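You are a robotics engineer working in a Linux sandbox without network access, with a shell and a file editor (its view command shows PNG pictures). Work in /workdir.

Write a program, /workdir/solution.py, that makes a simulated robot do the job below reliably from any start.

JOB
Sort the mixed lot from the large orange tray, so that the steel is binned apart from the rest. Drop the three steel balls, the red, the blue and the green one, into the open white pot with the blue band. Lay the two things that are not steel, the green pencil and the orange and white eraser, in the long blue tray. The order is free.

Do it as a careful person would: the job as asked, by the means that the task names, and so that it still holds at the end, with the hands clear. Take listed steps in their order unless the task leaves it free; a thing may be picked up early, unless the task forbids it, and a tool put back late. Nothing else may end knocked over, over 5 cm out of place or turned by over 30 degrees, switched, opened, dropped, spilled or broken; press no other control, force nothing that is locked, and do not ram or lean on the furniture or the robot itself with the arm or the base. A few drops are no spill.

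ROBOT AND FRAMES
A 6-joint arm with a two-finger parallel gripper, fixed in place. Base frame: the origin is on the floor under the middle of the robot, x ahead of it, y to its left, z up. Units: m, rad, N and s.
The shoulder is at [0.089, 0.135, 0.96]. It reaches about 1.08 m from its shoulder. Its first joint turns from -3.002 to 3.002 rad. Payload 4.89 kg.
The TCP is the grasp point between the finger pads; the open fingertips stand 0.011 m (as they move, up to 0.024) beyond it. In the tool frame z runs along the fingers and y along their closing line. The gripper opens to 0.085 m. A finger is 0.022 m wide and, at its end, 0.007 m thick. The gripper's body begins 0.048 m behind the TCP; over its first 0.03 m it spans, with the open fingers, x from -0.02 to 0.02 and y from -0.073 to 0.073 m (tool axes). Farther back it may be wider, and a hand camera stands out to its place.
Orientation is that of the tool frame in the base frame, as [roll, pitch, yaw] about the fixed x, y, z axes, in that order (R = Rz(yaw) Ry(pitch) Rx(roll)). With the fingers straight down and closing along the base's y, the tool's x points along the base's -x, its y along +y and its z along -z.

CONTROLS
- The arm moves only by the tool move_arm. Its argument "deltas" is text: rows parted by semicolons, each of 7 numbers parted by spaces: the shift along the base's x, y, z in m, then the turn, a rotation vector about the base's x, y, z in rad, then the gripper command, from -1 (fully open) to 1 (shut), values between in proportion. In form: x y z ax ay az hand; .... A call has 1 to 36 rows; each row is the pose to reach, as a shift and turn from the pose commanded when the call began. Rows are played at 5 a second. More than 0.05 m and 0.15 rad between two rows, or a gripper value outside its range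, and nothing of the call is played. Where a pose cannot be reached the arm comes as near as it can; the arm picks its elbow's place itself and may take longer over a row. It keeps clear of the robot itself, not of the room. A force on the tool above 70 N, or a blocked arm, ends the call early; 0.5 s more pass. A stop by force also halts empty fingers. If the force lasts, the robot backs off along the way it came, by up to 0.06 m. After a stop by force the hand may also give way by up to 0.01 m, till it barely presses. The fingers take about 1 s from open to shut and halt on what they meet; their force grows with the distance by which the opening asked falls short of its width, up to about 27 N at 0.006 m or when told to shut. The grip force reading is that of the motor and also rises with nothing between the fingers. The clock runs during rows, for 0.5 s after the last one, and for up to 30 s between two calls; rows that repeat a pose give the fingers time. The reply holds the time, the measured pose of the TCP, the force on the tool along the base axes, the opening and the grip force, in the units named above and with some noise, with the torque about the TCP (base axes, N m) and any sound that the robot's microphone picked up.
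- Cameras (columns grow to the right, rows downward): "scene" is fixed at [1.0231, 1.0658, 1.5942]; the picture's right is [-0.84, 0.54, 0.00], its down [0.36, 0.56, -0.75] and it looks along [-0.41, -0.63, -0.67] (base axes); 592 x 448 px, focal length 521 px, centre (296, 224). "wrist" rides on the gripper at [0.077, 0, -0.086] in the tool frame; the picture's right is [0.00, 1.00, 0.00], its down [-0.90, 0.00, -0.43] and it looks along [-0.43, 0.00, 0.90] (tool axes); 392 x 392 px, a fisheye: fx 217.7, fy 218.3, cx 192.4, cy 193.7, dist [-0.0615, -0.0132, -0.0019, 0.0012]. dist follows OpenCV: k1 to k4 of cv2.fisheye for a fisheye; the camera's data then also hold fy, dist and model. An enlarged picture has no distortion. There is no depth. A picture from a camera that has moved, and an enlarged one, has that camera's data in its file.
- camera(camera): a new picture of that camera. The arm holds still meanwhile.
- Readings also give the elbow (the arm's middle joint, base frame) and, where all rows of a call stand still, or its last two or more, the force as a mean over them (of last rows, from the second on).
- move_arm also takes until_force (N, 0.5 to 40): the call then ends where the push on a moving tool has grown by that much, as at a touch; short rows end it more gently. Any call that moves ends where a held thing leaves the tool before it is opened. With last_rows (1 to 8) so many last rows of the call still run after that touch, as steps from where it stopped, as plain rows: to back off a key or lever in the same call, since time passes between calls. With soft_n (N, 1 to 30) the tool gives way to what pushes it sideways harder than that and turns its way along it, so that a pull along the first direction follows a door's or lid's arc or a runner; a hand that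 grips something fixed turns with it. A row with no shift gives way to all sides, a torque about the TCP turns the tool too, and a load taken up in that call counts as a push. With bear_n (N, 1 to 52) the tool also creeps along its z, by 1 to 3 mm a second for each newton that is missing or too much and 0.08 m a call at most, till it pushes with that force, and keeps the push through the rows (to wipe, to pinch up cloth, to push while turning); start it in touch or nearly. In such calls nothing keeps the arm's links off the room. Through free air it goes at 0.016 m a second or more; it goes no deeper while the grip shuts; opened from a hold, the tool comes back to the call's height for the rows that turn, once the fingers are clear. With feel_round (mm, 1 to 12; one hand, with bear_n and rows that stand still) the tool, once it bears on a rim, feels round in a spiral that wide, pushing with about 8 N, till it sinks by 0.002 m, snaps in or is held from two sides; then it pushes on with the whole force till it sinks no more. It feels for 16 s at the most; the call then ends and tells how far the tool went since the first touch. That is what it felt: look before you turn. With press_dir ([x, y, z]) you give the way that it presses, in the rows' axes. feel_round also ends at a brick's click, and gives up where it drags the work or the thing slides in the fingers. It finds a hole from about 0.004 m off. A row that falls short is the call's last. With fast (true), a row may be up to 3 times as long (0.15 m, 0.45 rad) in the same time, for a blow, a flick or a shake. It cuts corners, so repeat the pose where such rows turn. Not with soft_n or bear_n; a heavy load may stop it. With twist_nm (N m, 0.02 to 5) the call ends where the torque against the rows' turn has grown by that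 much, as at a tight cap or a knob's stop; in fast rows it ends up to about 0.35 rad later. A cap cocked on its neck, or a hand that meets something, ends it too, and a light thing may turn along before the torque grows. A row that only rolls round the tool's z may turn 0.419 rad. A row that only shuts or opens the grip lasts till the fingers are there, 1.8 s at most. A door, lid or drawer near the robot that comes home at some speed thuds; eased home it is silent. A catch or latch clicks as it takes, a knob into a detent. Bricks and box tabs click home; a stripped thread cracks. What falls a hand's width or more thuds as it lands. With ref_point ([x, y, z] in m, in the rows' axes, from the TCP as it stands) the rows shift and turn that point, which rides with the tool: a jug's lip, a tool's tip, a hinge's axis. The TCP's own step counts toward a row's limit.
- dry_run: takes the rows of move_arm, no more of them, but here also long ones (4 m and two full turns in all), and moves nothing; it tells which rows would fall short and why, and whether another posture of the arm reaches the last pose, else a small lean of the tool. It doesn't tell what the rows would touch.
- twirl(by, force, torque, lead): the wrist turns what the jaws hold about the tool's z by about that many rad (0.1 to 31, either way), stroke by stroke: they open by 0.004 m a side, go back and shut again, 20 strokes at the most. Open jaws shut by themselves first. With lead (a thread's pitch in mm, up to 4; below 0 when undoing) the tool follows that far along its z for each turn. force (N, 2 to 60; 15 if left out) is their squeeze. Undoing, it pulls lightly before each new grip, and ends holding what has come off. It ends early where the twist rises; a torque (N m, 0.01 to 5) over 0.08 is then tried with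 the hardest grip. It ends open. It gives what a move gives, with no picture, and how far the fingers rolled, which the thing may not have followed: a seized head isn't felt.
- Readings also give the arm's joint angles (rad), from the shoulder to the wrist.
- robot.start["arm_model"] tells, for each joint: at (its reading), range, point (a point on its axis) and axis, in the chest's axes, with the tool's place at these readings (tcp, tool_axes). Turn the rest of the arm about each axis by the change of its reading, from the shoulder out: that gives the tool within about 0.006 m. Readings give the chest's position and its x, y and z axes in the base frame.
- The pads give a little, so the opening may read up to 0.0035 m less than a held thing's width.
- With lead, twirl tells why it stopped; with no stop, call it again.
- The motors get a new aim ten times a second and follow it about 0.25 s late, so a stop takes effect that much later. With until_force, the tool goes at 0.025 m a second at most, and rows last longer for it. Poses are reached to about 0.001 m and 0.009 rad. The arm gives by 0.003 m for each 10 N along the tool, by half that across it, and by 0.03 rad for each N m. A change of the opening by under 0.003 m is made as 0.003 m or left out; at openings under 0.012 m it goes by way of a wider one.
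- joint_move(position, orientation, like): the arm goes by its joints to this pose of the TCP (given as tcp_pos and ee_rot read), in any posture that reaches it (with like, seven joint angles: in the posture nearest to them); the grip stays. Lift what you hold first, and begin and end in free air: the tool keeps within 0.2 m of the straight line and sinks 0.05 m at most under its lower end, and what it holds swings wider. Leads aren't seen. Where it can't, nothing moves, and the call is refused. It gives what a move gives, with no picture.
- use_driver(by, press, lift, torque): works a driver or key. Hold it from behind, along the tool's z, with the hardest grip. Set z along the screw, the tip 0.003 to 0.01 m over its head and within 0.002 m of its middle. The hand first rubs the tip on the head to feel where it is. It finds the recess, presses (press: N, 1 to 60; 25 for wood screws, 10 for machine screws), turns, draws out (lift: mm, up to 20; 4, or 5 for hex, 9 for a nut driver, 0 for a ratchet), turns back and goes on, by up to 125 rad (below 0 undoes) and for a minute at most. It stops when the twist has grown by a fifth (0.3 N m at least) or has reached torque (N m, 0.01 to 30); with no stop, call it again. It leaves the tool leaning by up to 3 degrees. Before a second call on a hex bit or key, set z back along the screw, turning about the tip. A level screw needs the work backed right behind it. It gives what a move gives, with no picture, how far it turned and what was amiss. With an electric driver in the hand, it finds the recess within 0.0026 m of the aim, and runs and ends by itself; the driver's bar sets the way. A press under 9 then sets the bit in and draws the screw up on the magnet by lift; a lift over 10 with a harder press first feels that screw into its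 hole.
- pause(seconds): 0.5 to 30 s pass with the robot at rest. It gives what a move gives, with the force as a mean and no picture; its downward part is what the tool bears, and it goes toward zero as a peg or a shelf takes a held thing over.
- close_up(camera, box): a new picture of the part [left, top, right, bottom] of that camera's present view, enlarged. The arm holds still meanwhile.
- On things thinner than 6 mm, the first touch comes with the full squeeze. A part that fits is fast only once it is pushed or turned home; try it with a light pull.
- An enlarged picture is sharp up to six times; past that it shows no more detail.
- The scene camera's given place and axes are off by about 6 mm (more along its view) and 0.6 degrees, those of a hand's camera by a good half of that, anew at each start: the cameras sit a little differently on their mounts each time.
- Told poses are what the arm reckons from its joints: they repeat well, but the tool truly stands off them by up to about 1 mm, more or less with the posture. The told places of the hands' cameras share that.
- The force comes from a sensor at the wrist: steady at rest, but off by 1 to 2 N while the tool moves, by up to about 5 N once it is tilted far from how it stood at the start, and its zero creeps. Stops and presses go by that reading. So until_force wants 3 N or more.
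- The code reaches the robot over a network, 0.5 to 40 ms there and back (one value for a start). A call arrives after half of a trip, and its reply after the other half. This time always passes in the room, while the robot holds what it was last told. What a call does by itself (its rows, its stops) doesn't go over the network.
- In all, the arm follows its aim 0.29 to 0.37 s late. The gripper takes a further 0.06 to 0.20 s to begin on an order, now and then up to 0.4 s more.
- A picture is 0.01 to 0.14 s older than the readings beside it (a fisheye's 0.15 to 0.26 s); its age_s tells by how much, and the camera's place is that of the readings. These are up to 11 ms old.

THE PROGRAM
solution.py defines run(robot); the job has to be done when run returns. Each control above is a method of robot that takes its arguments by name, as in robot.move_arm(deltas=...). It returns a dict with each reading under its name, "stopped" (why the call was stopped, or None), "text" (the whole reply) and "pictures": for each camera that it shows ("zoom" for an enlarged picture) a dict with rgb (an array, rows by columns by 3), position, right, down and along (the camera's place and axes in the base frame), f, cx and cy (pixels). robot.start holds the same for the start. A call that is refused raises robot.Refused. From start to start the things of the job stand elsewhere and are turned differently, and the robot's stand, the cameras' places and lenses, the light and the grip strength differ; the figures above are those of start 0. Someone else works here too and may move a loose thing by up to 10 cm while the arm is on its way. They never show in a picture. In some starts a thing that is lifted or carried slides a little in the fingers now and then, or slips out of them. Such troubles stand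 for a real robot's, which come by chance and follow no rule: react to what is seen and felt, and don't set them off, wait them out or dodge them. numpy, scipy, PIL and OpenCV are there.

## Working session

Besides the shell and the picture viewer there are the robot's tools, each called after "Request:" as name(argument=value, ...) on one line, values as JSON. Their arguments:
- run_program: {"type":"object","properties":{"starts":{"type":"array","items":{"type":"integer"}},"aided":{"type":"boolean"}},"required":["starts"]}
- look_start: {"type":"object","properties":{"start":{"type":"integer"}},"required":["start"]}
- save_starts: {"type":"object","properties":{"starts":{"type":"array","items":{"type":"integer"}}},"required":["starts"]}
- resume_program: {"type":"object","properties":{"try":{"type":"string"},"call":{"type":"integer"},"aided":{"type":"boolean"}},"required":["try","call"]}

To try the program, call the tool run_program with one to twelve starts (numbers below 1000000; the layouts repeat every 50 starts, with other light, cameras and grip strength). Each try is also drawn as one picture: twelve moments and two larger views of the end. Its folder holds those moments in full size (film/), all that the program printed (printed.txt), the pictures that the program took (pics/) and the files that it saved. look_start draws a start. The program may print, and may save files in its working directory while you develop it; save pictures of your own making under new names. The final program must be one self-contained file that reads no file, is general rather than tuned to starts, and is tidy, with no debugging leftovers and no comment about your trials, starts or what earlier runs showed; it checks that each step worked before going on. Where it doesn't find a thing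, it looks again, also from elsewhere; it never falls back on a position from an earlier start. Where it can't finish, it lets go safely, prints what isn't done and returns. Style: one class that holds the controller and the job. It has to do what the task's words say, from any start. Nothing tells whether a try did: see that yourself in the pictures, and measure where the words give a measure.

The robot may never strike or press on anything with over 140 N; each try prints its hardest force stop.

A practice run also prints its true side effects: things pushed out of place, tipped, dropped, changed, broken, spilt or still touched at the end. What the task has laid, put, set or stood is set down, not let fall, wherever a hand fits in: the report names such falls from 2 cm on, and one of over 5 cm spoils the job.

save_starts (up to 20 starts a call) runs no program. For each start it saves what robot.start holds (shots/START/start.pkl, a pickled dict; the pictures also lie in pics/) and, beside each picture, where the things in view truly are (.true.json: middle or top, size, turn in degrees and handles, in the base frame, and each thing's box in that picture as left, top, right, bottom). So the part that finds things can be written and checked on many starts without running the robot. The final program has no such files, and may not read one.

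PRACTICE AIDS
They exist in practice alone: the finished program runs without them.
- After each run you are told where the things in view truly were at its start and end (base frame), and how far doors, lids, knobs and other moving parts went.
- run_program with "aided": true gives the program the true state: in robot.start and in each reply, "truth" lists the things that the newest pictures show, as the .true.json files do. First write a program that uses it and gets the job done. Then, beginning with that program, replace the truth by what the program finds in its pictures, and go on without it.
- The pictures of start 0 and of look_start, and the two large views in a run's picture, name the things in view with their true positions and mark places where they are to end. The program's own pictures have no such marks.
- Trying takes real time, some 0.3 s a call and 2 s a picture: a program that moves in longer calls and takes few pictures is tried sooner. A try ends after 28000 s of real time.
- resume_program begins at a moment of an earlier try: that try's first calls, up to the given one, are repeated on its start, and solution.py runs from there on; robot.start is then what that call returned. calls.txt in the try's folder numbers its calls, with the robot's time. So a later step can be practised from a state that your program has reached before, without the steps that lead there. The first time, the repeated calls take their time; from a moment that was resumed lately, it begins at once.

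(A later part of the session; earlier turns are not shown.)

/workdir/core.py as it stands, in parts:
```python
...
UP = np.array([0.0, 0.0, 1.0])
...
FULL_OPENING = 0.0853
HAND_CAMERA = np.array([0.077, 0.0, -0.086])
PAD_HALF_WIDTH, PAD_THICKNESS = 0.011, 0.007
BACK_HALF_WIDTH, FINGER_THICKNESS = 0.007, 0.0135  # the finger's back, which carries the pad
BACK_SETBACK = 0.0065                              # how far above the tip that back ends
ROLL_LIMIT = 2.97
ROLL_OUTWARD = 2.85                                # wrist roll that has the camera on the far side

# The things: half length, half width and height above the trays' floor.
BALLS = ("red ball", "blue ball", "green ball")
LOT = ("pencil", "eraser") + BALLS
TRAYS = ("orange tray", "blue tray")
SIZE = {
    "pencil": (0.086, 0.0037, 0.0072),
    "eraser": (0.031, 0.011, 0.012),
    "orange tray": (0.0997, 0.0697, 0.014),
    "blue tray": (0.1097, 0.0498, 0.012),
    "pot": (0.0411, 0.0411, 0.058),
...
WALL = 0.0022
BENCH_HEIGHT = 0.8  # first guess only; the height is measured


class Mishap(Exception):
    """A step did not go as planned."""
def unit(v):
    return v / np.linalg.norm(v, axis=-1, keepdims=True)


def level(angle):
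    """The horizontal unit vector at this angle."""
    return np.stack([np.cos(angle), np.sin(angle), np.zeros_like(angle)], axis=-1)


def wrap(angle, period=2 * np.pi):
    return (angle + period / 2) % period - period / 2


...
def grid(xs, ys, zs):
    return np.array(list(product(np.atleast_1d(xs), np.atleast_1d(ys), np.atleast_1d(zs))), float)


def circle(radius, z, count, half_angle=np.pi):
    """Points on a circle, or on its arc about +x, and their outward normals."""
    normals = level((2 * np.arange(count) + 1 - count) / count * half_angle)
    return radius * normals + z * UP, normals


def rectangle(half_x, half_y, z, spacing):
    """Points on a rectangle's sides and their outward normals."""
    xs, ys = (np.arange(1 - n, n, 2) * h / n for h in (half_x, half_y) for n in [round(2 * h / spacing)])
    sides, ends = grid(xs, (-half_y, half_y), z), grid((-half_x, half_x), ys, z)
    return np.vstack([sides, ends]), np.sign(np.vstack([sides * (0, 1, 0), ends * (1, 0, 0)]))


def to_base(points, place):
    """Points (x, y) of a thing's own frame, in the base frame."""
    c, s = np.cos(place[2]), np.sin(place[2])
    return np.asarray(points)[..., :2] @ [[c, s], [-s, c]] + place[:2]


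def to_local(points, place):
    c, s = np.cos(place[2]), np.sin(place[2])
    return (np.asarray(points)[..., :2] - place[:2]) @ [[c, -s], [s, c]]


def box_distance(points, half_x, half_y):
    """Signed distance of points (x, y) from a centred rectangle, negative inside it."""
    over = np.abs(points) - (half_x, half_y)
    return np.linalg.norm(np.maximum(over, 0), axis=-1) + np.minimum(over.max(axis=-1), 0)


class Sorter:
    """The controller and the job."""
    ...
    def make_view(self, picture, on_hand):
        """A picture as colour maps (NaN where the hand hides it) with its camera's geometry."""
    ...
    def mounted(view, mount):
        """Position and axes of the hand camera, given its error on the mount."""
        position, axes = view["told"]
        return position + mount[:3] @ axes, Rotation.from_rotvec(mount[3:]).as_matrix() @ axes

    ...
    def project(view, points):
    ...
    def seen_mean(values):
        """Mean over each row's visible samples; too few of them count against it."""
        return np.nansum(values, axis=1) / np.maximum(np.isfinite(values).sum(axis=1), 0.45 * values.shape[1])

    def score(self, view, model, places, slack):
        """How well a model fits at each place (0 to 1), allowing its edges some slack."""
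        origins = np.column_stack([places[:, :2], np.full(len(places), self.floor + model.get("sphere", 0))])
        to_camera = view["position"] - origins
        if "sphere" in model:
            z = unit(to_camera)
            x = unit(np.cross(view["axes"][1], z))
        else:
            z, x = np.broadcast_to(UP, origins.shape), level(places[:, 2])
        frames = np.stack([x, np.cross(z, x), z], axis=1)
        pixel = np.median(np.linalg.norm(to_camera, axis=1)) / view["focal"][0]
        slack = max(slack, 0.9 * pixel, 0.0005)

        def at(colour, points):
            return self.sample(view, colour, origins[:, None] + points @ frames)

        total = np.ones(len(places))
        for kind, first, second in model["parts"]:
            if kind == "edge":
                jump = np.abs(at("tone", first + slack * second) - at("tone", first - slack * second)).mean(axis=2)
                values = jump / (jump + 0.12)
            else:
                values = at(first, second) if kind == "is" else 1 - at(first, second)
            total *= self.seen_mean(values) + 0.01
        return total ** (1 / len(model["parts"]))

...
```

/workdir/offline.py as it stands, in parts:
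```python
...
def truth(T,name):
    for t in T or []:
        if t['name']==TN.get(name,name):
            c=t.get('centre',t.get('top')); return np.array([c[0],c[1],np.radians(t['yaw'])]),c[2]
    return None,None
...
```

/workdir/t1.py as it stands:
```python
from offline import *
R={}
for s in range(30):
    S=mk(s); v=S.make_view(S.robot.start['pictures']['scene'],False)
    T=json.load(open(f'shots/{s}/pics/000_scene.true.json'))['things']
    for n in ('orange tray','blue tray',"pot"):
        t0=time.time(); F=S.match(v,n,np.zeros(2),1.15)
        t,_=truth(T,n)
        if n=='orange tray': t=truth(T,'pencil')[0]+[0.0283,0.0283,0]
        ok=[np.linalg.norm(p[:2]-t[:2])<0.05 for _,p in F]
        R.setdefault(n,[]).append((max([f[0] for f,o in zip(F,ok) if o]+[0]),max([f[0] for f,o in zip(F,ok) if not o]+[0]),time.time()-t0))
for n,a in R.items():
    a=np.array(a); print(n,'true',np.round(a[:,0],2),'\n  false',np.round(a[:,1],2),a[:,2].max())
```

View /workdir/pics/a.png

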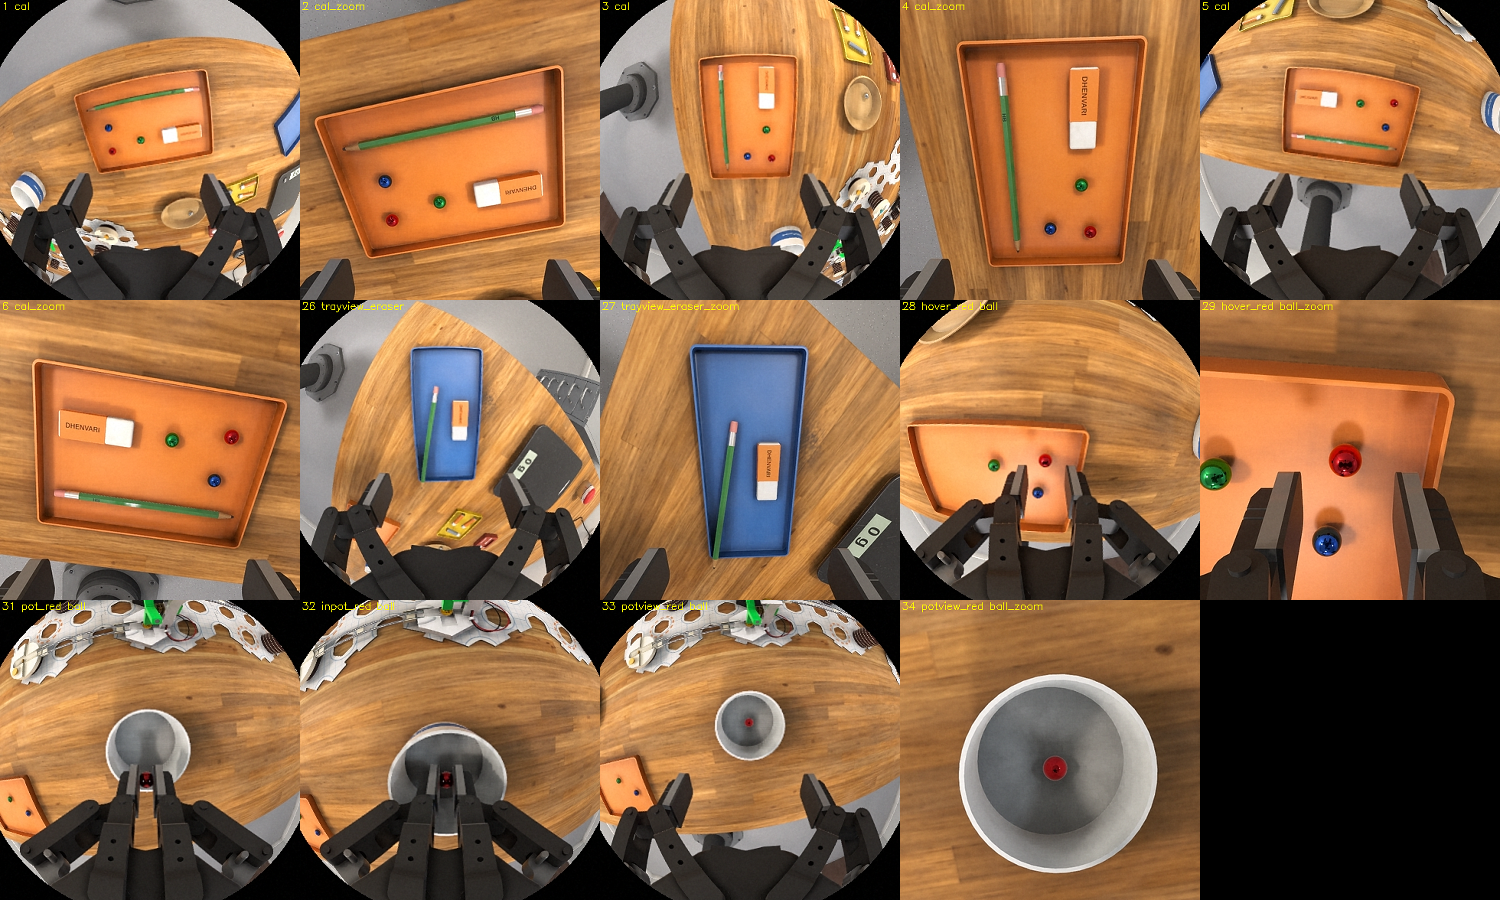

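```bash
cd /workdir && cp core.py core_v0.py && python3 - <<'E'
s=open('core.py').read()

s=s.replace('''PAD_HALF_WIDTH, PAD_THICKNESS = 0.011, 0.007
BACK_HALF_WIDTH, FINGER_THICKNESS = 0.007, 0.0135  # the finger's back, which carries the pad
BACK_SETBACK = 0.0065                              # how far above the tip that back ends
ROLL_LIMIT = 2.97
ROLL_OUTWARD = 2.85                                # wrist roll that has the camera on the far side
''','''PAD_HALF_WIDTH, PAD_THICKNESS = 0.011, 0.007
FINGER_PARTS = (  # half width, thickness from the pad's face, distance back from the tip
    (PAD_HALF_WIDTH, PAD_THICKNESS, 0.0), (0.007, 0.0135, 0.0065), (0.018, 0.032, 0.042))
ROLL_LIMIT = 2.97
ROLL_OUTWARD = 2.85  # the wrist's roll that has the camera on the side away from the robot
''')

s=s.replace('''TRAYS = ("orange tray", "blue tray")
''','''TRAYS = ("orange tray", "blue tray")
HOME = {name: "pot" if name in BALLS else "blue tray" for name in LOT}
''')
s=s.replace('''BENCH_HEIGHT = 0.8  # first guess only; the height is measured
''','''LEAST_SCORE = {"orange tray": 0.5, "blue tray": 0.6, "pot": 0.62, **{name: 0.76 for name in LOT}}

BENCH_HEIGHT = 0.8    # first guess only; the height is measured
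CLEAR_HEIGHT = 0.108  # TCP over the floor, with the fingertips above everything of the job
LOW_HEIGHT = 0.063    # the same, with the fingertips above the trays and what lies in them
ATTEMPTS = 8
''')
s=s.replace('''def to_base(points, place):''','''def apart(a, b):
    return np.hypot(a[0] - b[0], a[1] - b[1])


def to_base(points, place):''')
s=s.replace('''                values = at(first, second) if kind == "is" else 1 - at(first, second)
            total *= self.seen_mean(values) + 0.01
''','''                values = at(first, second) if kind == "is" else 1 - at(first, second)
            total *= self.seen_mean(values) ** (2 if kind == "not" else 1) + 0.01
''')
s=s.rstrip('\n')+'''

    def take_view(self, camera):
        return self.make_view(self.robot.camera(camera=camera)["pictures"][camera], camera == "wrist")

    def look(self, spot, radius):
        """Two views from the hand: one enlarged about a spot, and the whole one."""
        whole = self.take_view("wrist")
        size = whole["maps"]["grey"].shape[0]
        ring = self.project(whole, circle(radius, self.floor, 12)[0] + (*spot[:2], 0))
        ring = np.nan_to_num(ring, nan=size / 2)
        half = np.clip(np.ptp(ring, axis=0).max() / 2, size / 10, size / 3.2)
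        middle = np.clip((ring.min(axis=0) + ring.max(axis=0)) / 2, half, size - half)
        box = [int(edge) for edge in (*(middle - half), *(middle + half))]
        return self.make_view(self.robot.close_up(camera="wrist", box=box)["pictures"]["zoom"], True), whole

    def find(self, name, views, around, radius):
        """A thing's place in the first of the views that shows it well, or None."""
        half_x, half_y, top = SIZE[name]
        corners = grid((-half_x, half_x), (-half_y, half_y), 0)
        for view in views:
            for score, place in self.match(view, name, around, radius)[:1]:
                pixels = self.project(view, np.column_stack([to_base(corners, place), [self.floor + top] * 4]))
                cut_off = not ((pixels > 0) & (pixels < view["maps"]["grey"].shape[::-1])).all()
                if score > LEAST_SCORE[name] and (view is views[-1] or not cut_off):
                    return place
        return None

    def notice(self, names, views, spot):
        """Bring the places of those things that were near a spot up to date; gives the ones seen."""
        seen = set()
        for name in names:
            last = self.where.get(name)
            if last is not None and apart(last, spot) < 0.12 + SIZE[name][0]:
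                place = self.find(name, views, last, 0.11)
                if place is not None:
                    self.where[name] = place
                    seen.add(name)
        return seen

    def spots_to_search(self, name):
        """Where to look for a thing: the likely places first, then the bench around them."""
        likely = [self.where[key] for key in (name, HOME.get(name), "orange tray") if key in self.where]
        yield from likely[:1]
        scene = self.take_view("scene")
        if name not in LOT:
            likely = [place for _, place in self.match(scene, name, self.root, 1.15)[:3]]
        yield from likely
        along = scene["axes"][2]
        middle = self.where.get(name, scene["position"] + along * (self.floor - scene["position"][2]) / along[2])
        steps = np.arange(-3, 4) * 0.22
        for spot in sorted(grid(steps, steps, 0) + middle, key=lambda spot: apart(spot, middle)):
            if 0.5 < apart(spot, self.root) < 1.12 and apart(spot, middle) < 0.7:
                yield spot

    def locate(self, name):
        """Find a thing and look at it from above; gives the things seen there."""
        if not self.held:
            self.opening = FULL_OPENING
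        for spot in self.spots_to_search(name):
            for _ in range(3):
                pot = spot if name == "pot" else self.where.get("pot", self.root)
                into_pot = apart(spot, pot) < SIZE["pot"][0]
                pose = self.view_into(pot) if into_pot else self.view_onto(spot)
                if pose is None:
                    break
                self.travel(pose)
                views = self.look(spot, 0.075 if into_pot else 0.14)
                place = self.find(name, views, spot, 0.2)
                if place is None:
                    break
                if apart(place, spot) < 0.015:
                    self.where[name] = place
                    others = [other for other in self.where if other not in (name, self.held and self.held["name"])]
                    return {name} | self.notice(others, views, place)
                spot = place
        raise LookupError(f"the {name} is nowhere to be seen")

    def calibrate(self):
        """Measure the hand camera's error and the floor's height by seeing the balls from several sides."""
        balls = [ball for ball in BALLS if ball in self.where]
        sightings = []
        side = np.copysign(1, self.roll(*self.aim))
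        for distance, roll, lean in ((0.26, 0, 0), (0.2, 0, 0.45), (0.26, 1.4, 0), (0.18, ROLL_OUTWARD, 0)):
            spot = np.mean([self.where[ball] for ball in balls], axis=0)
            self.travel(self.view_onto(spot, distance, side * roll, lean))
            views = self.look(spot, 0.035 + max(apart(spot, self.where[ball]) for ball in balls))[:1]
            for ball in self.notice(balls, views, spot):
                centre = np.append(self.where[ball][:2], self.floor + SIZE[ball][0])
                sightings.append((views[0], balls.index(ball), views[0]["axes"] @ unit(centre - views[0]["position"])))

        def misses(unknowns):
            mount, floor, places = unknowns[:6], unknowns[6], unknowns[7:].reshape(-1, 2)
            rows = [mount / (0.003, 0.003, 0.006, 0.008, 0.008, 0.008), [(floor - self.floor) / 0.01]]
            for view, index, ray in sightings:
                position, axes = self.mounted(view, mount)
                centre = np.append(places[index], floor + SIZE[balls[index]][0])
                rows.append(np.cross(axes @ (centre - position), ray)[:2] / 0.0003)
            return np.concatenate(rows)

        guess = np.concatenate([self.mount, [self.floor], *(self.where[ball][:2] for ball in balls)])
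        fit = least_squares(misses, guess, x_scale=0.003, loss="soft_l1", f_scale=2.0)
        if len(sightings) < 3 * len(balls) or np.abs(fit.fun).max() > 6:
            raise Mishap("the views of the balls do not agree")
        self.mount, self.floor = fit.x[:6], fit.x[6]

    # ------------------------------------------------------------------ moving

    def pose(self):
        return np.array(self.reading["tcp_pos"]), Rotation.from_euler("xyz", self.reading["ee_rot"]).as_matrix()

    @staticmethod
    def tip_length(opening):
        """How far the fingertips stand beyond the TCP."""
        return np.sqrt(0.057 ** 2 - (opening / 2 - 0.0063) ** 2) - 0.0327

    def posture(self, position, axis):
        """For a TCP and tool axis: the arm's swing, the wrist's outward direction and the reach to spare."""
        wrist = position - self.hand_length * axis - self.root
        swing = np.arctan2(wrist[1], wrist[0]) - np.arcsin(self.side_offset / np.hypot(wrist[0], wrist[1]))
        across = level(swing + np.pi / 2)
        outward = unit(np.cross(axis, across))
        stretch = np.linalg.norm(wrist - self.wrist_length * outward - self.side_offset * across)
        return swing, outward, self.arm_length - stretch

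    def roll(self, position, rotation):
        outward = self.posture(position, rotation[:, 2])[1]
        return np.arctan2(outward @ rotation[:, 1], -outward @ rotation[:, 0])

    def rolled(self, position, axis, roll):
        """The tool's rotation with this axis and this roll of the wrist."""
        outward = self.posture(position, axis)[1]
        x = -outward * np.cos(roll) - np.cross(axis, outward) * np.sin(roll)
        return np.column_stack([x, np.cross(axis, x), axis])

    @staticmethod
    def upright(heading):
        return np.column_stack([level(heading), level(heading - np.pi / 2), -UP])

    def leaned(self, point, rotation, offset, back=0.0, least=0.0):
        """The pose that puts an offset of the tool at a point, leaning outward as far as reach demands.

        The pose is also in reach when drawn back along the tool. None where there is no such pose.
        """
        hinge = level(self.posture(point, -UP)[0] - np.pi / 2)
        for lean in np.arange(least, 0.9, 0.02):
            turned = Rotation.from_rotvec(lean * hinge).as_matrix() @ rotation
            position, axis = point - turned @ offset, turned[:, 2]
            if all(self.posture(position - d * axis, axis)[2] > 0.008 for d in (0, back)):
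                return (position, turned) if abs(self.roll(position, turned)) < ROLL_LIMIT else None
        return None

    def view_onto(self, spot, distance=0.26, roll=None, lean=0.0):
        """A pose from which the hand camera sees a spot on the floor, in front of the fingers."""
        point = np.append(spot[:2], self.floor)
        if roll is None:
            roll = np.clip(self.roll(*self.aim), -ROLL_OUTWARD, ROLL_OUTWARD) * (apart(spot, self.root) < 1.0)
        offset = HAND_CAMERA + distance * np.array([-0.28, 0, 0.96])
        return self.leaned(point, self.rolled(point, -UP, roll), offset, least=lean)

    def view_into(self, pot):
        """A pose with the hand camera straight above the pot, so that all of its bottom is seen."""
        point = np.append(pot[:2], self.floor + 0.23)
        return self.leaned(point, self.facing_inward(point), HAND_CAMERA, least=0.1)

    def facing_inward(self, point):
        return self.rolled(point, -UP, np.copysign(ROLL_OUTWARD, self.roll(*self.aim)))

    def raised(self, pose, height):
        """The pose drawn back along the tool to at least a height over the floor, and kept in reach."""
        position, axis = pose[0], pose[1][:, 2]
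        position = position + axis * max(self.floor + height - position[2], 0) / axis[2]
        while self.posture(position, axis)[2] < 0.005:
            position = position - 0.002 * level(self.posture(position, axis)[0])
        return position, pose[1]

    def play(self, poses, **guard):
        """Send poses to the arm; False where a guarded move ends at a touch."""
        hand = np.clip(1 - 2 * self.opening / FULL_OPENING, -1, 1)
        while poses:
            rows = []
            for position, rotation in poses[:36]:
                turn = Rotation.from_matrix(rotation @ self.aim[1].T).as_rotvec()
                if np.linalg.norm(turn) > 2.9:
                    break
                rows.append(" ".join(f"{value:.5f}" for value in (*(position - self.aim[0]), *turn, hand)))
            self.reading = self.robot.move_arm(deltas=";".join(rows), **guard)
            self.aim, poses = poses[len(rows) - 1], poses[len(rows):]
            stopped = self.reading["stopped"]
            if stopped or np.linalg.norm(self.pose()[0] - self.aim[0]) > 0.006:
                self.aim = self.pose()
                if guard and stopped and self.still_holding():
                    return False
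                raise Mishap(stopped or "the arm fell short")
        return True

    def move(self, *goals, step=0.04, **guard):
        """Go through poses in straight lines, rolling the wrist the way that its range allows."""
        poses = []
        for (p0, r0), (p1, r1) in zip((self.aim,) + goals, goals):
            roll0, roll1, length = self.roll(p0, r0), self.roll(p1, r1), np.linalg.norm(p1 - p0)
            turn = abs(roll1 - roll0) + np.linalg.norm(r1[:, 2] - r0[:, 2]) + 2 * length
            count = int(max(length / step, turn / 0.135)) + 1
            for part in np.arange(1, count + 1) / count:
                position, axis = p0 + part * (p1 - p0), unit(r0[:, 2] + part * (r1[:, 2] - r0[:, 2]))
                poses.append((position, self.rolled(position, axis, roll0 + part * (roll1 - roll0))))
        return self.play(poses + poses[-1:] * (1 if guard else 2), **guard)

    def travel(self, goal, height=CLEAR_HEIGHT):
        """Go up to a height, across and down to a pose."""
        if goal is None:
            raise Mishap("the place is out of reach")
        self.move(self.raised(self.aim, height), self.raised(goal, height), goal, step=0.02 if self.held else 0.04)

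    def withdraw(self, height=CLEAR_HEIGHT):
        self.move(self.raised(self.aim, height), step=0.02)

    def grip(self, opening):
        self.opening = opening
        self.play([self.aim] * 4)

    def feel_down(self, pose, force):
        """Go down along the tool to a pose, or a little past it, till a touch; gives the height over the pose."""
        position, rotation = pose
        if self.move((position - 0.008 * rotation[:, 2], rotation), step=0.005, until_force=force + 0.5):
            self.move((position + 0.007 * rotation[:, 2], rotation), step=0.002, until_force=force)
        return self.aim[0][2] - position[2]

    def shift(self, by, step=0.005):
        self.move((self.aim[0] + by, self.aim[1]), step=step)

    # ------------------------------------------------------------------ planning

    def obstacles(self, without):
        """Points on the outlines of all known things but one, at their tops and halfway up."""
        points = []
        for name, place in self.where.items():
            half_x, half_y, top = SIZE[name]
            if name == without:
                continue
            if name == "pot" or name in BALLS:
                outline = circle(half_x, 0, 12 if name in BALLS else 80)[0]
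            else:
                insets = (0, WALL) if name in TRAYS else (0,)
                outline = np.vstack([rectangle(half_x - d, half_y - d, 0, 0.003)[0] for d in insets])
            outline = to_base(outline, place)
            points += [np.column_stack([outline, np.full(len(outline), self.floor + z)]) for z in (top, top / 2)]
        return np.vstack(points)

    @staticmethod
    def clearance(points, opening):
        """The room between points, given from the fingertips in tool axes, and the fingers' way down."""
        room = np.inf
        for half_width, thickness, setback in FINGER_PARTS:
            aside = box_distance(points[..., :2], half_width, opening / 2 + thickness)
            below = points[..., 2] + setback
            distance = np.where((aside > 0) & (below > 0), np.hypot(aside, below), np.maximum(aside, below))
            room = np.minimum(room, distance.min(axis=-1, initial=1.0))
        return room

    def stances(self, point, headings):
        """The tool's rotations that reach a point at these headings, with what speaks against each."""
        now = self.roll(*self.aim)
        for heading, pitch in product(headings, (0, -0.14, 0.14)):
            rotation = self.upright(heading) @ Rotation.from_rotvec((0, pitch, 0)).as_matrix()
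            pose = self.leaned(point, rotation, (0, 0, self.tip_length(0)), back=0.04)
            if pose is not None:
                yield heading, pose[1], 0.0002 * abs(self.roll(*pose) - now) + 0.007 * abs(pitch)

    def plan_grasp(self, name):
        """The grasp that leaves the fingers most room and holds the thing well, or None.

        Its `tips` are the fingertips' middle at the touch of the floor, from the thing's place.
        """
        place, (half_x, half_y, top) = self.where[name], SIZE[name]
        origin = np.append(place[:2], self.floor)
        points = self.obstacles(name) - origin
        points = points[np.linalg.norm(points[:, :2], axis=1) < half_x + 0.07]
        if name in BALLS:
            ways = [(np.arange(48) * np.pi / 24, 2 * half_y, np.linspace(-0.007, 0.007, 5))]
        else:
            ways = [(place[2] + np.array([0, np.pi]), 2 * half_y, np.linspace(-0.6, 0.6, 13) * half_x)]
            if 2 * half_x < FULL_OPENING - 0.02:
                ways.append((place[2] + np.array([-1, 1]) * np.pi / 2, 2 * half_x, np.linspace(-0.006, 0.006, 5)))

        best, best_worth = None, -np.inf
        for headings, width, offsets in ways:
            for heading, rotation, drawback in self.stances(origin, headings):
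                for gap in (0.008, 0.005, 0.003, 0.002):
                    opening = width + 2 * gap
                    lowest = np.abs(rotation[2, :2]) @ (PAD_HALF_WIDTH, opening / 2 + PAD_THICKNESS)
                    tips = top / 2 * UP + offsets[:, None] * rotation[:, 0]
                    bite = (lowest - tips[:, 2]) / rotation[2, 2]
                    tips = tips + bite[:, None] * rotation[:, 2]
                    room = np.minimum(self.clearance((points - tips[:, None]) @ rotation, opening), gap)
                    worth = (np.minimum(room, 0.004) + 0.1 * np.minimum(room, gap) + np.minimum(bite, 0.004)
                             - 0.0012 * np.abs(offsets) / offsets.max() - 0.012 * width - drawback)
                    worth[(room < 0.0012) | (bite < min(0.002, top / 2 - 0.0035))] = -np.inf
                    pick = worth.argmax()
                    if worth[pick] > best_worth:
                        best_worth = worth[pick]
                        best = dict(tips=tips[pick], rotation=rotation, opening=opening, width=width,
                                    turn=0.0 if name in BALLS else heading - place[2], room=room[pick])
        return best

    def plan_lay(self):
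        """The pose that lays the held thing in the blue tray, clear of the walls and of what lies there."""
        name, tray = self.held["name"], self.where["blue tray"]
        half_x, half_y, _ = SIZE[name]
        points = self.obstacles(name)
        points = points[np.linalg.norm(points[:, :2] - tray[:2], axis=1) < 0.15]
        spare_x, spare_y = np.subtract(SIZE["blue tray"], SIZE[name])[:2] - 0.012
        near_side = np.sign(to_local(self.root, tray)[1])
        wish = np.array([0, (0.021 if name == "pencil" else -0.014) * near_side])
        opening = self.held["width"] + 0.008
        best, best_worth = None, -np.inf
        for spot in grid(np.linspace(-spare_x, spare_x, 7), np.linspace(-spare_y, spare_y, 21), 0):
            centre = np.append(to_base(spot, tray), self.floor)
            room = box_distance(to_local(points, np.append(centre[:2], tray[2])), half_x, half_y).min()
            for flip in (0, np.pi):
                rotation = self.upright(tray[2] + self.held["turn"] + flip)
                pose = self.leaned(centre, rotation, self.held["offset"], back=0.04)
                if pose is None:
                    continue
                tips = pose[0] + self.tip_length(opening) * pose[1][:, 2]
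                fingers = self.clearance((points - tips) @ pose[1], opening)
                worth = (min(room, 0.01) + min(fingers, 0.005) - 0.04 * np.linalg.norm(spot[:2] - wish)
                         - 0.002 * abs(self.roll(*pose) - self.roll(*self.aim)) - 0.01 * np.hypot(*pose[1][:2, 2]))
                if worth > best_worth:
                    best, best_worth = pose, worth
        return best

    def plan_drop(self):
        """The pose with the fingertips well inside the pot."""
        point = np.append(self.where["pot"][:2], self.floor + SIZE["pot"][2] - 0.024)
        tips = (0, 0, self.tip_length(self.held["width"]))
        return self.leaned(point, self.facing_inward(point), tips, back=0.06, least=0.1)

    # ------------------------------------------------------------------ handling

    def still_holding(self):
        return not self.held or self.reading["grip_width"] > 0.4 * self.held["width"]

    def pick(self, name):
        """Take a thing that has just been located, and lift it."""
        grasp = self.plan_grasp(name)
        if grasp is None:
            self.nudge(name)
            raise Mishap(f"there was no room for the fingers beside the {name}")
        rotation, opening, width = grasp["rotation"], grasp["opening"], grasp["width"]

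        def pose():
            tips = np.append(self.where[name][:2], self.floor) + grasp["tips"]
            return tips - self.tip_length(opening) * rotation[:, 2], rotation

        self.grip(opening)
        for _ in range(3):
            expected = self.where[name]
            self.travel(self.raised(pose(), LOW_HEIGHT), CLEAR_HEIGHT if self.aim[0][2] > self.floor + 0.08 else 0)
            place = self.find(name, self.look(expected, SIZE[name][0] + 0.03), expected, 0.11)
            if place is not None:
                self.where[name] = place
            turned = 0 if name in BALLS or place is None else abs(wrap(place[2] - expected[2], np.pi))
            if place is None or apart(place, expected) > 0.012 or turned > 0.08:
                raise Mishap(f"the {name} has moved")
            if apart(place, expected) < 0.003:
                break
        else:
            raise Mishap(f"the {name} does not lie still")

        self.move(self.raised(pose(), LOW_HEIGHT - 0.004), step=0.01)
        height = self.feel_down(pose(), 3.5)
        if height > 0.0045:
            raise Mishap(f"a finger met something beside the {name}")
        origin = np.append(self.where[name][:2], self.floor + height)
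        self.shift((0.001 + self.tip_length(width) - self.tip_length(opening)) * UP)
        self.grip(0)
        if not 0.4 * width < self.reading["grip_width"] < width + 0.003:
            self.grip(opening)
            raise Mishap(f"the fingers missed the {name}")
        self.held = dict(name=name, width=self.reading["grip_width"], turn=grasp["turn"], taken_at=self.aim,
                         offset=(origin - self.aim[0]) @ rotation)
        self.withdraw(LOW_HEIGHT)

    def nudge(self, name):
        """Draw a thing away from what hems it in, with a fingertip on its top."""
        raise NotImplementedError

    def carry_height(self, goal):
        """Low, unless the pot is near the way."""
        way = np.linspace(self.aim[0], goal[0], 40)[:, :2]
        near_pot = np.linalg.norm(way - self.where["pot"][:2], axis=1).min() < 0.16
        return CLEAR_HEIGHT if near_pot else LOW_HEIGHT

    def bring_over(self, home, plan, height):
        """Carry the held thing over its home and look, until that stands where it was expected."""
        for _ in range(6):
            expected, pose = self.where[home], plan()
            if pose is None:
                raise Mishap(f"the {home} is out of reach")
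            self.travel(self.raised(pose, height), self.carry_height(pose))
            views = self.look(expected, SIZE[home][0] + 0.03)
            if not self.still_holding():
                raise Mishap("the fingers are empty")
            if not self.notice([home], views, expected):
                self.locate(home)
                continue
            if home in TRAYS:
                self.notice([name for name in LOT if HOME[name] == home and name != self.held["name"]], views, expected)
            turned = abs(wrap(self.where[home][2] - expected[2], np.pi)) if home in TRAYS else 0
            if apart(self.where[home], expected) < 0.004 and turned < 0.05:
                pose = plan()
                self.move(self.raised(pose, height), step=0.01)
                return pose
        raise Mishap(f"the {home} does not stand still")

    def under_hand(self):
        position, rotation = self.pose()
        return np.append((position + rotation @ self.held["offset"])[:2],
                         np.arctan2(rotation[1, 0], rotation[0, 0]) - self.held["turn"])

    def let_go(self):
        name, width = self.held["name"], self.held["width"]
        self.where[name], self.held = self.under_hand(), None
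        self.grip(width + 0.009)
        self.withdraw()

    def lay(self):
        pose = self.bring_over("blue tray", self.plan_lay, LOW_HEIGHT)
        if self.feel_down(pose, 5) > 0.018:
            raise Mishap("something is in the way in the blue tray")
        self.shift(0.001 * UP)
        self.let_go()

    def drop(self):
        pose = self.bring_over("pot", self.plan_drop, CLEAR_HEIGHT)
        if not self.move(pose, step=0.005, until_force=4) and self.aim[0][2] > pose[0][2] + 0.012:
            raise Mishap("the fingers met the pot's rim")
        self.let_go()

    def recover(self):
        """Get the hand empty and clear; what it still holds is set down where it was taken."""
        if self.held and self.still_holding():
            pose = self.held["taken_at"]
            self.travel(self.raised(pose, LOW_HEIGHT), self.carry_height(pose))
            self.feel_down(pose, 4)
        if self.held:
            self.let_go()
        else:
            self.withdraw()

    # ------------------------------------------------------------------ the job

    def lies_at_home(self, name):
        place, home, (half_x, half_y, _) = self.where[name], self.where[HOME[name]], SIZE[name]
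        if name in BALLS:
            return apart(place, home) < SIZE["pot"][0] - WALL
        inside = box_distance(to_local(place, home), *SIZE["blue tray"][:2]) < 0
        return inside and box_distance(to_local(self.obstacles(name), place), half_x, half_y - 0.002).min() > 0

    def is_sorted(self, name):
        """Look for a thing, and tell whether it is seen to lie where it belongs."""
        if HOME[name] not in self.locate(name) and self.lies_at_home(name):
            self.locate(HOME[name])
        return self.lies_at_home(name)

    def survey(self):
        """Find the pot, the trays and the lot, and get to know the hand camera."""
        for name in ("pot", "blue tray", "orange tray"):
            self.locate(name)
        tray = self.where["orange tray"]
        views = self.look(tray, 0.14)
        for name in LOT:
            place = self.find(name, views, tray, 0.12)
            if place is not None:
                self.where[name] = place
        self.calibrate()

    def sort(self, name):
        """Bring one thing home; True once it is seen there."""
        for attempt in range(ATTEMPTS + 1):
            try:
                if self.is_sorted(name):
                    return True
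                if attempt < ATTEMPTS:
                    self.pick(name)
                    self.drop() if name in BALLS else self.lay()
            except Mishap as mishap:
                print(f"{name}: {mishap}")
                self.recover()
            except LookupError as missing:
                print(missing)
                self.recover()
                break
        return False

    def work(self):
        self.survey()
        for name in LOT:
            self.sort(name)
        left = [name for name in reversed(LOT) if not self.sort(name)]
        print("Not done: " + ", ".join(left) if left else "Everything is sorted.")


def run(robot):
    Sorter(robot).work()
'''
open('core.py','w').write(s)
E
cat > devwrap.py <<'E'


# ---------------- development wrapper ----------------
import sys as _sys, pickle as _pickle, time as _time, traceback as _tb
_TN = {'pot': 'ball pot', 'blue tray': 'blue rail tray', 'orange tray': 'orange block tray'}


class Spy:
    def __init__(self, robot):
        self._r = robot; self.start = robot.start; self.Refused = robot.Refused; self.truth = {}; self.S = None; self.log = []; self.clock = 0
        self.note(robot.start)

    def note(self, r):
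        self.clock = r.get('clock', self.clock)
        for t in r.get('truth') or []:
            if 'battery' in t['name'] or 'peg' in t['name']: continue
            c = np.array(t.get('centre', t.get('top')))
            old = self.truth.get(t['name'])
            held = self.S and self.S.held and self.S.held['name'] == t['name']
            if old is not None and np.linalg.norm(old[:2] - c[:2]) > 0.004 and not held:
                print(f"   [{self.clock}] TRUE {t['name']} {np.round(old,3)} -> {c} {t.get('yaw',0)} tilt {t.get('tilt')}")
            self.truth[t['name']] = np.array([c[0], c[1], np.radians(t.get('yaw', 0)), c[2]])

    def __getattr__(self, k):
        def f(**kw):
            r = getattr(self._r, k)(**kw)
            self.note(r)
            if r.get('pictures') and self.S:
                st = [x.name for x in _tb.extract_stack() if x.name in ('locate', 'calibrate', 'pick', 'lay', 'drop', 'survey', 'nudge')]
                self.log.append(dict(tag=(st[-1] if st else '') + '_' + self.S.cur + ('_zoom' if k == 'close_up' else ''), pictures=r['pictures'], truth=r.get('truth'),
                                     pose=self.S.pose(), width=self.S.reading['grip_width'], held=self.S.held, mount=self.S.mount, floor=self.S.floor, clock=self.clock))
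            if r.get('stopped') and 'as was asked' not in r['stopped']: print(f'   [{self.clock}] STOP', r['stopped'], r['tcp_pos'], r['grip_width'], r['text'].split('chest axes')[-1][60:200].replace('\n', ' '))
            return r
        return f


class Dev(Sorter):
    cur = ''

    def locate(self, name):
        self.cur = name
        return super().locate(name)

    def match(self, view, name, around, radius):
        f = super().match(view, name, around, radius)
        self.lastfits.append('/'.join(f'{s:.2f}' for s, _ in f[:1] + [g for g in f[1:] if apart(g[1], f[0][1]) > 0.02][:1]))
        return f
    lastfits = []

    def find(self, name, views, around, radius):
        self.lastfits = []
        p = super().find(name, views, around, radius)
        t = self.robot.truth.get(_TN.get(name, name)); e = ''
        if p is not None and t is not None:
            l = to_local(p, t if name not in BALLS + ('pot',) else t * (1, 1, 0, 1)) * 1000
            e = f'err {l[0]:.1f} {l[1]:.1f}' + ('' if name in BALLS + ('pot',) else f' {np.degrees(wrap(p[2]-t[2],np.pi)):.1f}')
        print(f"  [{self.robot.clock}] #{len(self.robot.log)-1} {self.robot.log[-1]['tag']}: find {name} {self.lastfits} {None if p is None else np.round(p,3)} {e}")
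        return p

    def calibrate(self):
        global least_squares
        ls = least_squares
        def spy(*a, **k):
            r = ls(*a, **k); print('CAL', np.round(r.x[:7] * 1000, 1), 'n', (len(r.fun) - 7) // 2, 'rms %.2f max %.2f' % (np.sqrt(np.mean(r.fun[7:] ** 2)), np.abs(r.fun).max())); return r
        least_squares = spy
        try: return super().calibrate()
        finally: least_squares = ls

    def plan_grasp(self, name):
        t0 = _time.process_time(); g = super().plan_grasp(name)
        print('GRASP', name, g and {k: np.round(v if k != 'rotation' else v[:, 2], 4).tolist() for k, v in g.items()}, 't %.1f' % (_time.process_time() - t0))
        return g

    def feel_down(self, pose, force):
        e = (self.pose()[0] - self.aim[0]) * 1000
        h = super().feel_down(pose, force)
        print(f"  [{self.robot.clock}] touch h={h*1000:.1f} z={self.aim[0][2]:.4f} aimerr {np.round(e,1)} xyerr {np.round((self.aim[0]-pose[0])[:2]*1000,1)} F {self.reading['wrist_force']} lean {np.hypot(*pose[1][:2,2]):.2f}")
        return h

    def grip(self, w):
        super().grip(w)
        if w == 0: print(f"  [{self.robot.clock}] shut {self.reading['grip_width']} F {self.reading['wrist_force']}")

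    def let_go(self):
        print(f"  [{self.robot.clock}] let go {self.held['name']} w {self.reading['grip_width']} at {np.round(self.aim[0],3)} lean {np.hypot(*self.aim[1][:2,2]):.2f} F {self.reading['wrist_force']}")
        super().let_go()


def run(robot):
    out = _sys.stdout
    _sys.stdout = open('dev.txt', 'w')
    spy = Spy(robot); S = Dev(spy); spy.S = S
    try:
        if 'prestep' in globals(): prestep(S, spy)
        else: S.work()
    except Exception:
        _tb.print_exc(file=_sys.stdout)
    finally:
        print('END', spy.clock, 'cpu %.0f' % _time.process_time())
        _pickle.dump(spy.log, open('log.pkl', 'wb'))
        _sys.stdout.close(); _sys.stdout = out
    for l in open('dev.txt'):
        if not l.startswith((' ', 'GRASP', 'CAL')): print(l.rstrip()[:150])
E
cat core.py devwrap.py > solution.py; python3 -c "import solution"; python3 t1.py
```

```text
orange tray true [0.71 0.61 0.66 0.59 0.58 0.51 0.75 0.69 0.73 0.73 0.55 0.72 0.77 0.59
 0.72 0.61 0.79 0.81 0.67 0.6  0.71 0.63 0.78 0.7  0.62 0.69 0.74 0.65
 0.57 0.77] 
  false [0.55 0.53 0.55 0.   0.   0.55 0.   0.   0.   0.   0.51 0.54 0.   0.64
 0.   0.53 0.   0.   0.51 0.5  0.57 0.51 0.   0.   0.55 0.   0.   0.
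 0.56 0.58] 1.780303716659546
blue tray true [0.9  0.87 0.9  0.85 0.89 0.8  0.85 0.85 0.88 0.85 0.83 0.88 0.9  0.89
 0.87 0.87 0.9  0.87 0.91 0.87 0.92 0.84 0.89 0.87 0.89 0.86 0.88 0.92
 0.81 0.91] 
  false [0.   0.   0.   0.65 0.   0.63 0.   0.   0.   0.   0.61 0.   0.   0.64
 0.6  0.   0.61 0.   0.   0.   0.66 0.   0.   0.61 0.   0.   0.64 0.
 0.   0.63] 0.811267614364624
pot true [0.86 0.8  0.88 0.76 0.83 0.87 0.87 0.81 0.8  0.82 0.92 0.81 0.91 0.85
 0.85 0.73 0.91 0.88 0.86 0.84 0.9  0.89 0.92 0.81 0.83 0.79 0.89 0.85
 0.92 0.84] 
  false [0.64 0.62 0.6  0.61 0.55 0.55 0.62 0.66 0.58 0.56 0.52 0.67 0.59 0.57
 0.54 0.62 0.65 0.59 0.58 0.6  0.56 0.59 0.56 0.58 0.62 0.56 0.55 0.54
 0.47 0.58] 1.2308061122894287
```

Request:
run_program(starts=[0,15], aided=true)

```text
start 0: the program ran to its end; ended at 243 s after 164 calls; force stops 0; side effects: none; picture: runs/009_start0/film.png
truly, at the start (base frame, m): red ball middle [0.76, 0.57, 0.808], turned -45.0 degrees; ball pot middle [0.984, 0.43, 0.83], turned 38.0 degrees; blue ball middle [0.728, 0.545, 0.808], turned -45.0 degrees; green ball middle [0.717, 0.598, 0.808], turned -45.0 degrees; eraser middle [0.671, 0.644, 0.808], turned -45.0 degrees; blue rail tray top [0.493, 0.808, 0.802], turned -42.0 degrees; pencil middle [0.661, 0.562, 0.806], turned -45.0 degrees
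truly, at the end (base frame, m): ball pot middle [0.984, 0.43, 0.83], turned 38.0 degrees; blue ball middle [0.964, 0.41, 0.808], turned 14.0 degrees; eraser middle [0.503, 0.82, 0.808], turned -42.0 degrees; blue rail tray top [0.493, 0.808, 0.802], turned -42.0 degrees; pencil middle [0.48, 0.79, 0.806], turned -42.0 degrees; blue rail tray middle [0.493, 0.808, 0.807], turned -42.0 degrees; bench scale tare button middle [0.595, 0.96, 0.819], slid to -0.0 (shut 0.0, open 0.002); orange battery middle [0.674, 0.849, 0.807], turned -41.0 degrees; orange battery middle [0.696, 0.871, 0.807], turned -53.0 degrees; yellow battery tray middle [0.703, 0.845, 0.805], turned -39.0 degrees; grey battery middle [0.725, 0.828, 0.807], turned 33.0 degrees; orange block tray middle [0.689, 0.591, 0.808], turned -45.0 degrees; bench scale middle [0.608, 1.061, 0.809], turned -40.0 degrees; silver ball middle [0.799, 0.777, 0.811], turned -45.0 degrees; wooden ball dish middle [0.802, 0.76, 0.811], turned -45.0 degrees
truly, parts that move: green lever turns from 0 (shut) to 360 (open) degrees: -0 at the start, -0 to -0 on the way, -0 at the end; yellow release key slides from 0 (shut) to 5 (open) mm: -0 at the start, -0 to -0 on the way, -0 at the end; bench scale tare button slides from 0 (shut) to 2 (open) mm: -0 at the start, -0 to -0 on the way, -0 at the end; test key slides from 0 (shut) to 3 (open) mm: -0 at the start, -0 to -0 on the way, -0 at the end; teal release key slides from 0 (shut) to 5 (open) mm: -0 at the start, -0 to -0 on the way, -0 at the end
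Everything is sorted.
END 242.5 cpu 22

start 15: the program ran to its end; ended at 249 s after 175 calls; force stops 0; side effects: none; picture: runs/009_start15/film.png
truly, at the start (base frame, m): ball pot middle [1.011, 0.242, 0.83], turned 61.0 degrees; eraser middle [0.672, 0.573, 0.808], turned -45.0 degrees; blue rail tray top [0.448, 0.808, 0.802], turned 177.0 degrees; pencil middle [0.661, 0.491, 0.806], turned -45.0 degrees
truly, at the end (base frame, m): ball pot middle [1.011, 0.242, 0.83], turned 61.0 degrees; eraser middle [0.446, 0.824, 0.808], turned -3.0 degrees; blue rail tray top [0.448, 0.808, 0.802], turned 177.0 degrees; pencil middle [0.449, 0.788, 0.806], turned -3.0 degrees; blue rail tray middle [0.448, 0.808, 0.807], turned 177.0 degrees; bench scale tare button middle [0.595, 0.889, 0.819], slid to -0.0 (shut 0.0, open 0.002); orange battery middle [0.674, 0.778, 0.807], turned -41.0 degrees; orange battery middle [0.696, 0.8, 0.807], turned -53.0 degrees; bench scale middle [0.608, 0.99, 0.809], turned -40.0 degrees; yellow battery tray middle [0.704, 0.774, 0.805], turned -39.0 degrees; grey battery middle [0.725, 0.757, 0.807], turned 33.0 degrees; silver ball middle [0.799, 0.706, 0.811], turned -45.0 degrees; orange block tray middle [0.689, 0.52, 0.808], turned -45.0 degrees; battery tester middle [0.811, 0.836, 0.808], turned -37.0 degrees; wooden ball dish middle [0.803, 0.689, 0.811], turned -45.0 degrees; test key middle [0.821, 0.817, 0.818], slid to -0.0 (shut 0.0, open 0.003)
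truly, parts that move: green lever turns from 0 (shut) to 360 (open) degrees: -0 at the start, -0 to -0 on the way, -0 at the end; lift switch slides from 0 (shut) to 5 (open) mm: 0 at the start, 0 to 0 on the way, 0 at the end; bench scale tare button slides from 0 (shut) to 2 (open) mm: -0 at the start, -0 to -0 on the way, -0 at the end; yellow release key slides from 0 (shut) to 5 (open) mm: -0 at the start, -0 to -0 on the way, -0 at the end; test key slides from 0 (shut) to 3 (open) mm: -0 at the start, -0 to -0 on the way, -0 at the end
Everything is sorted.
END 249.2 cpu 23
```

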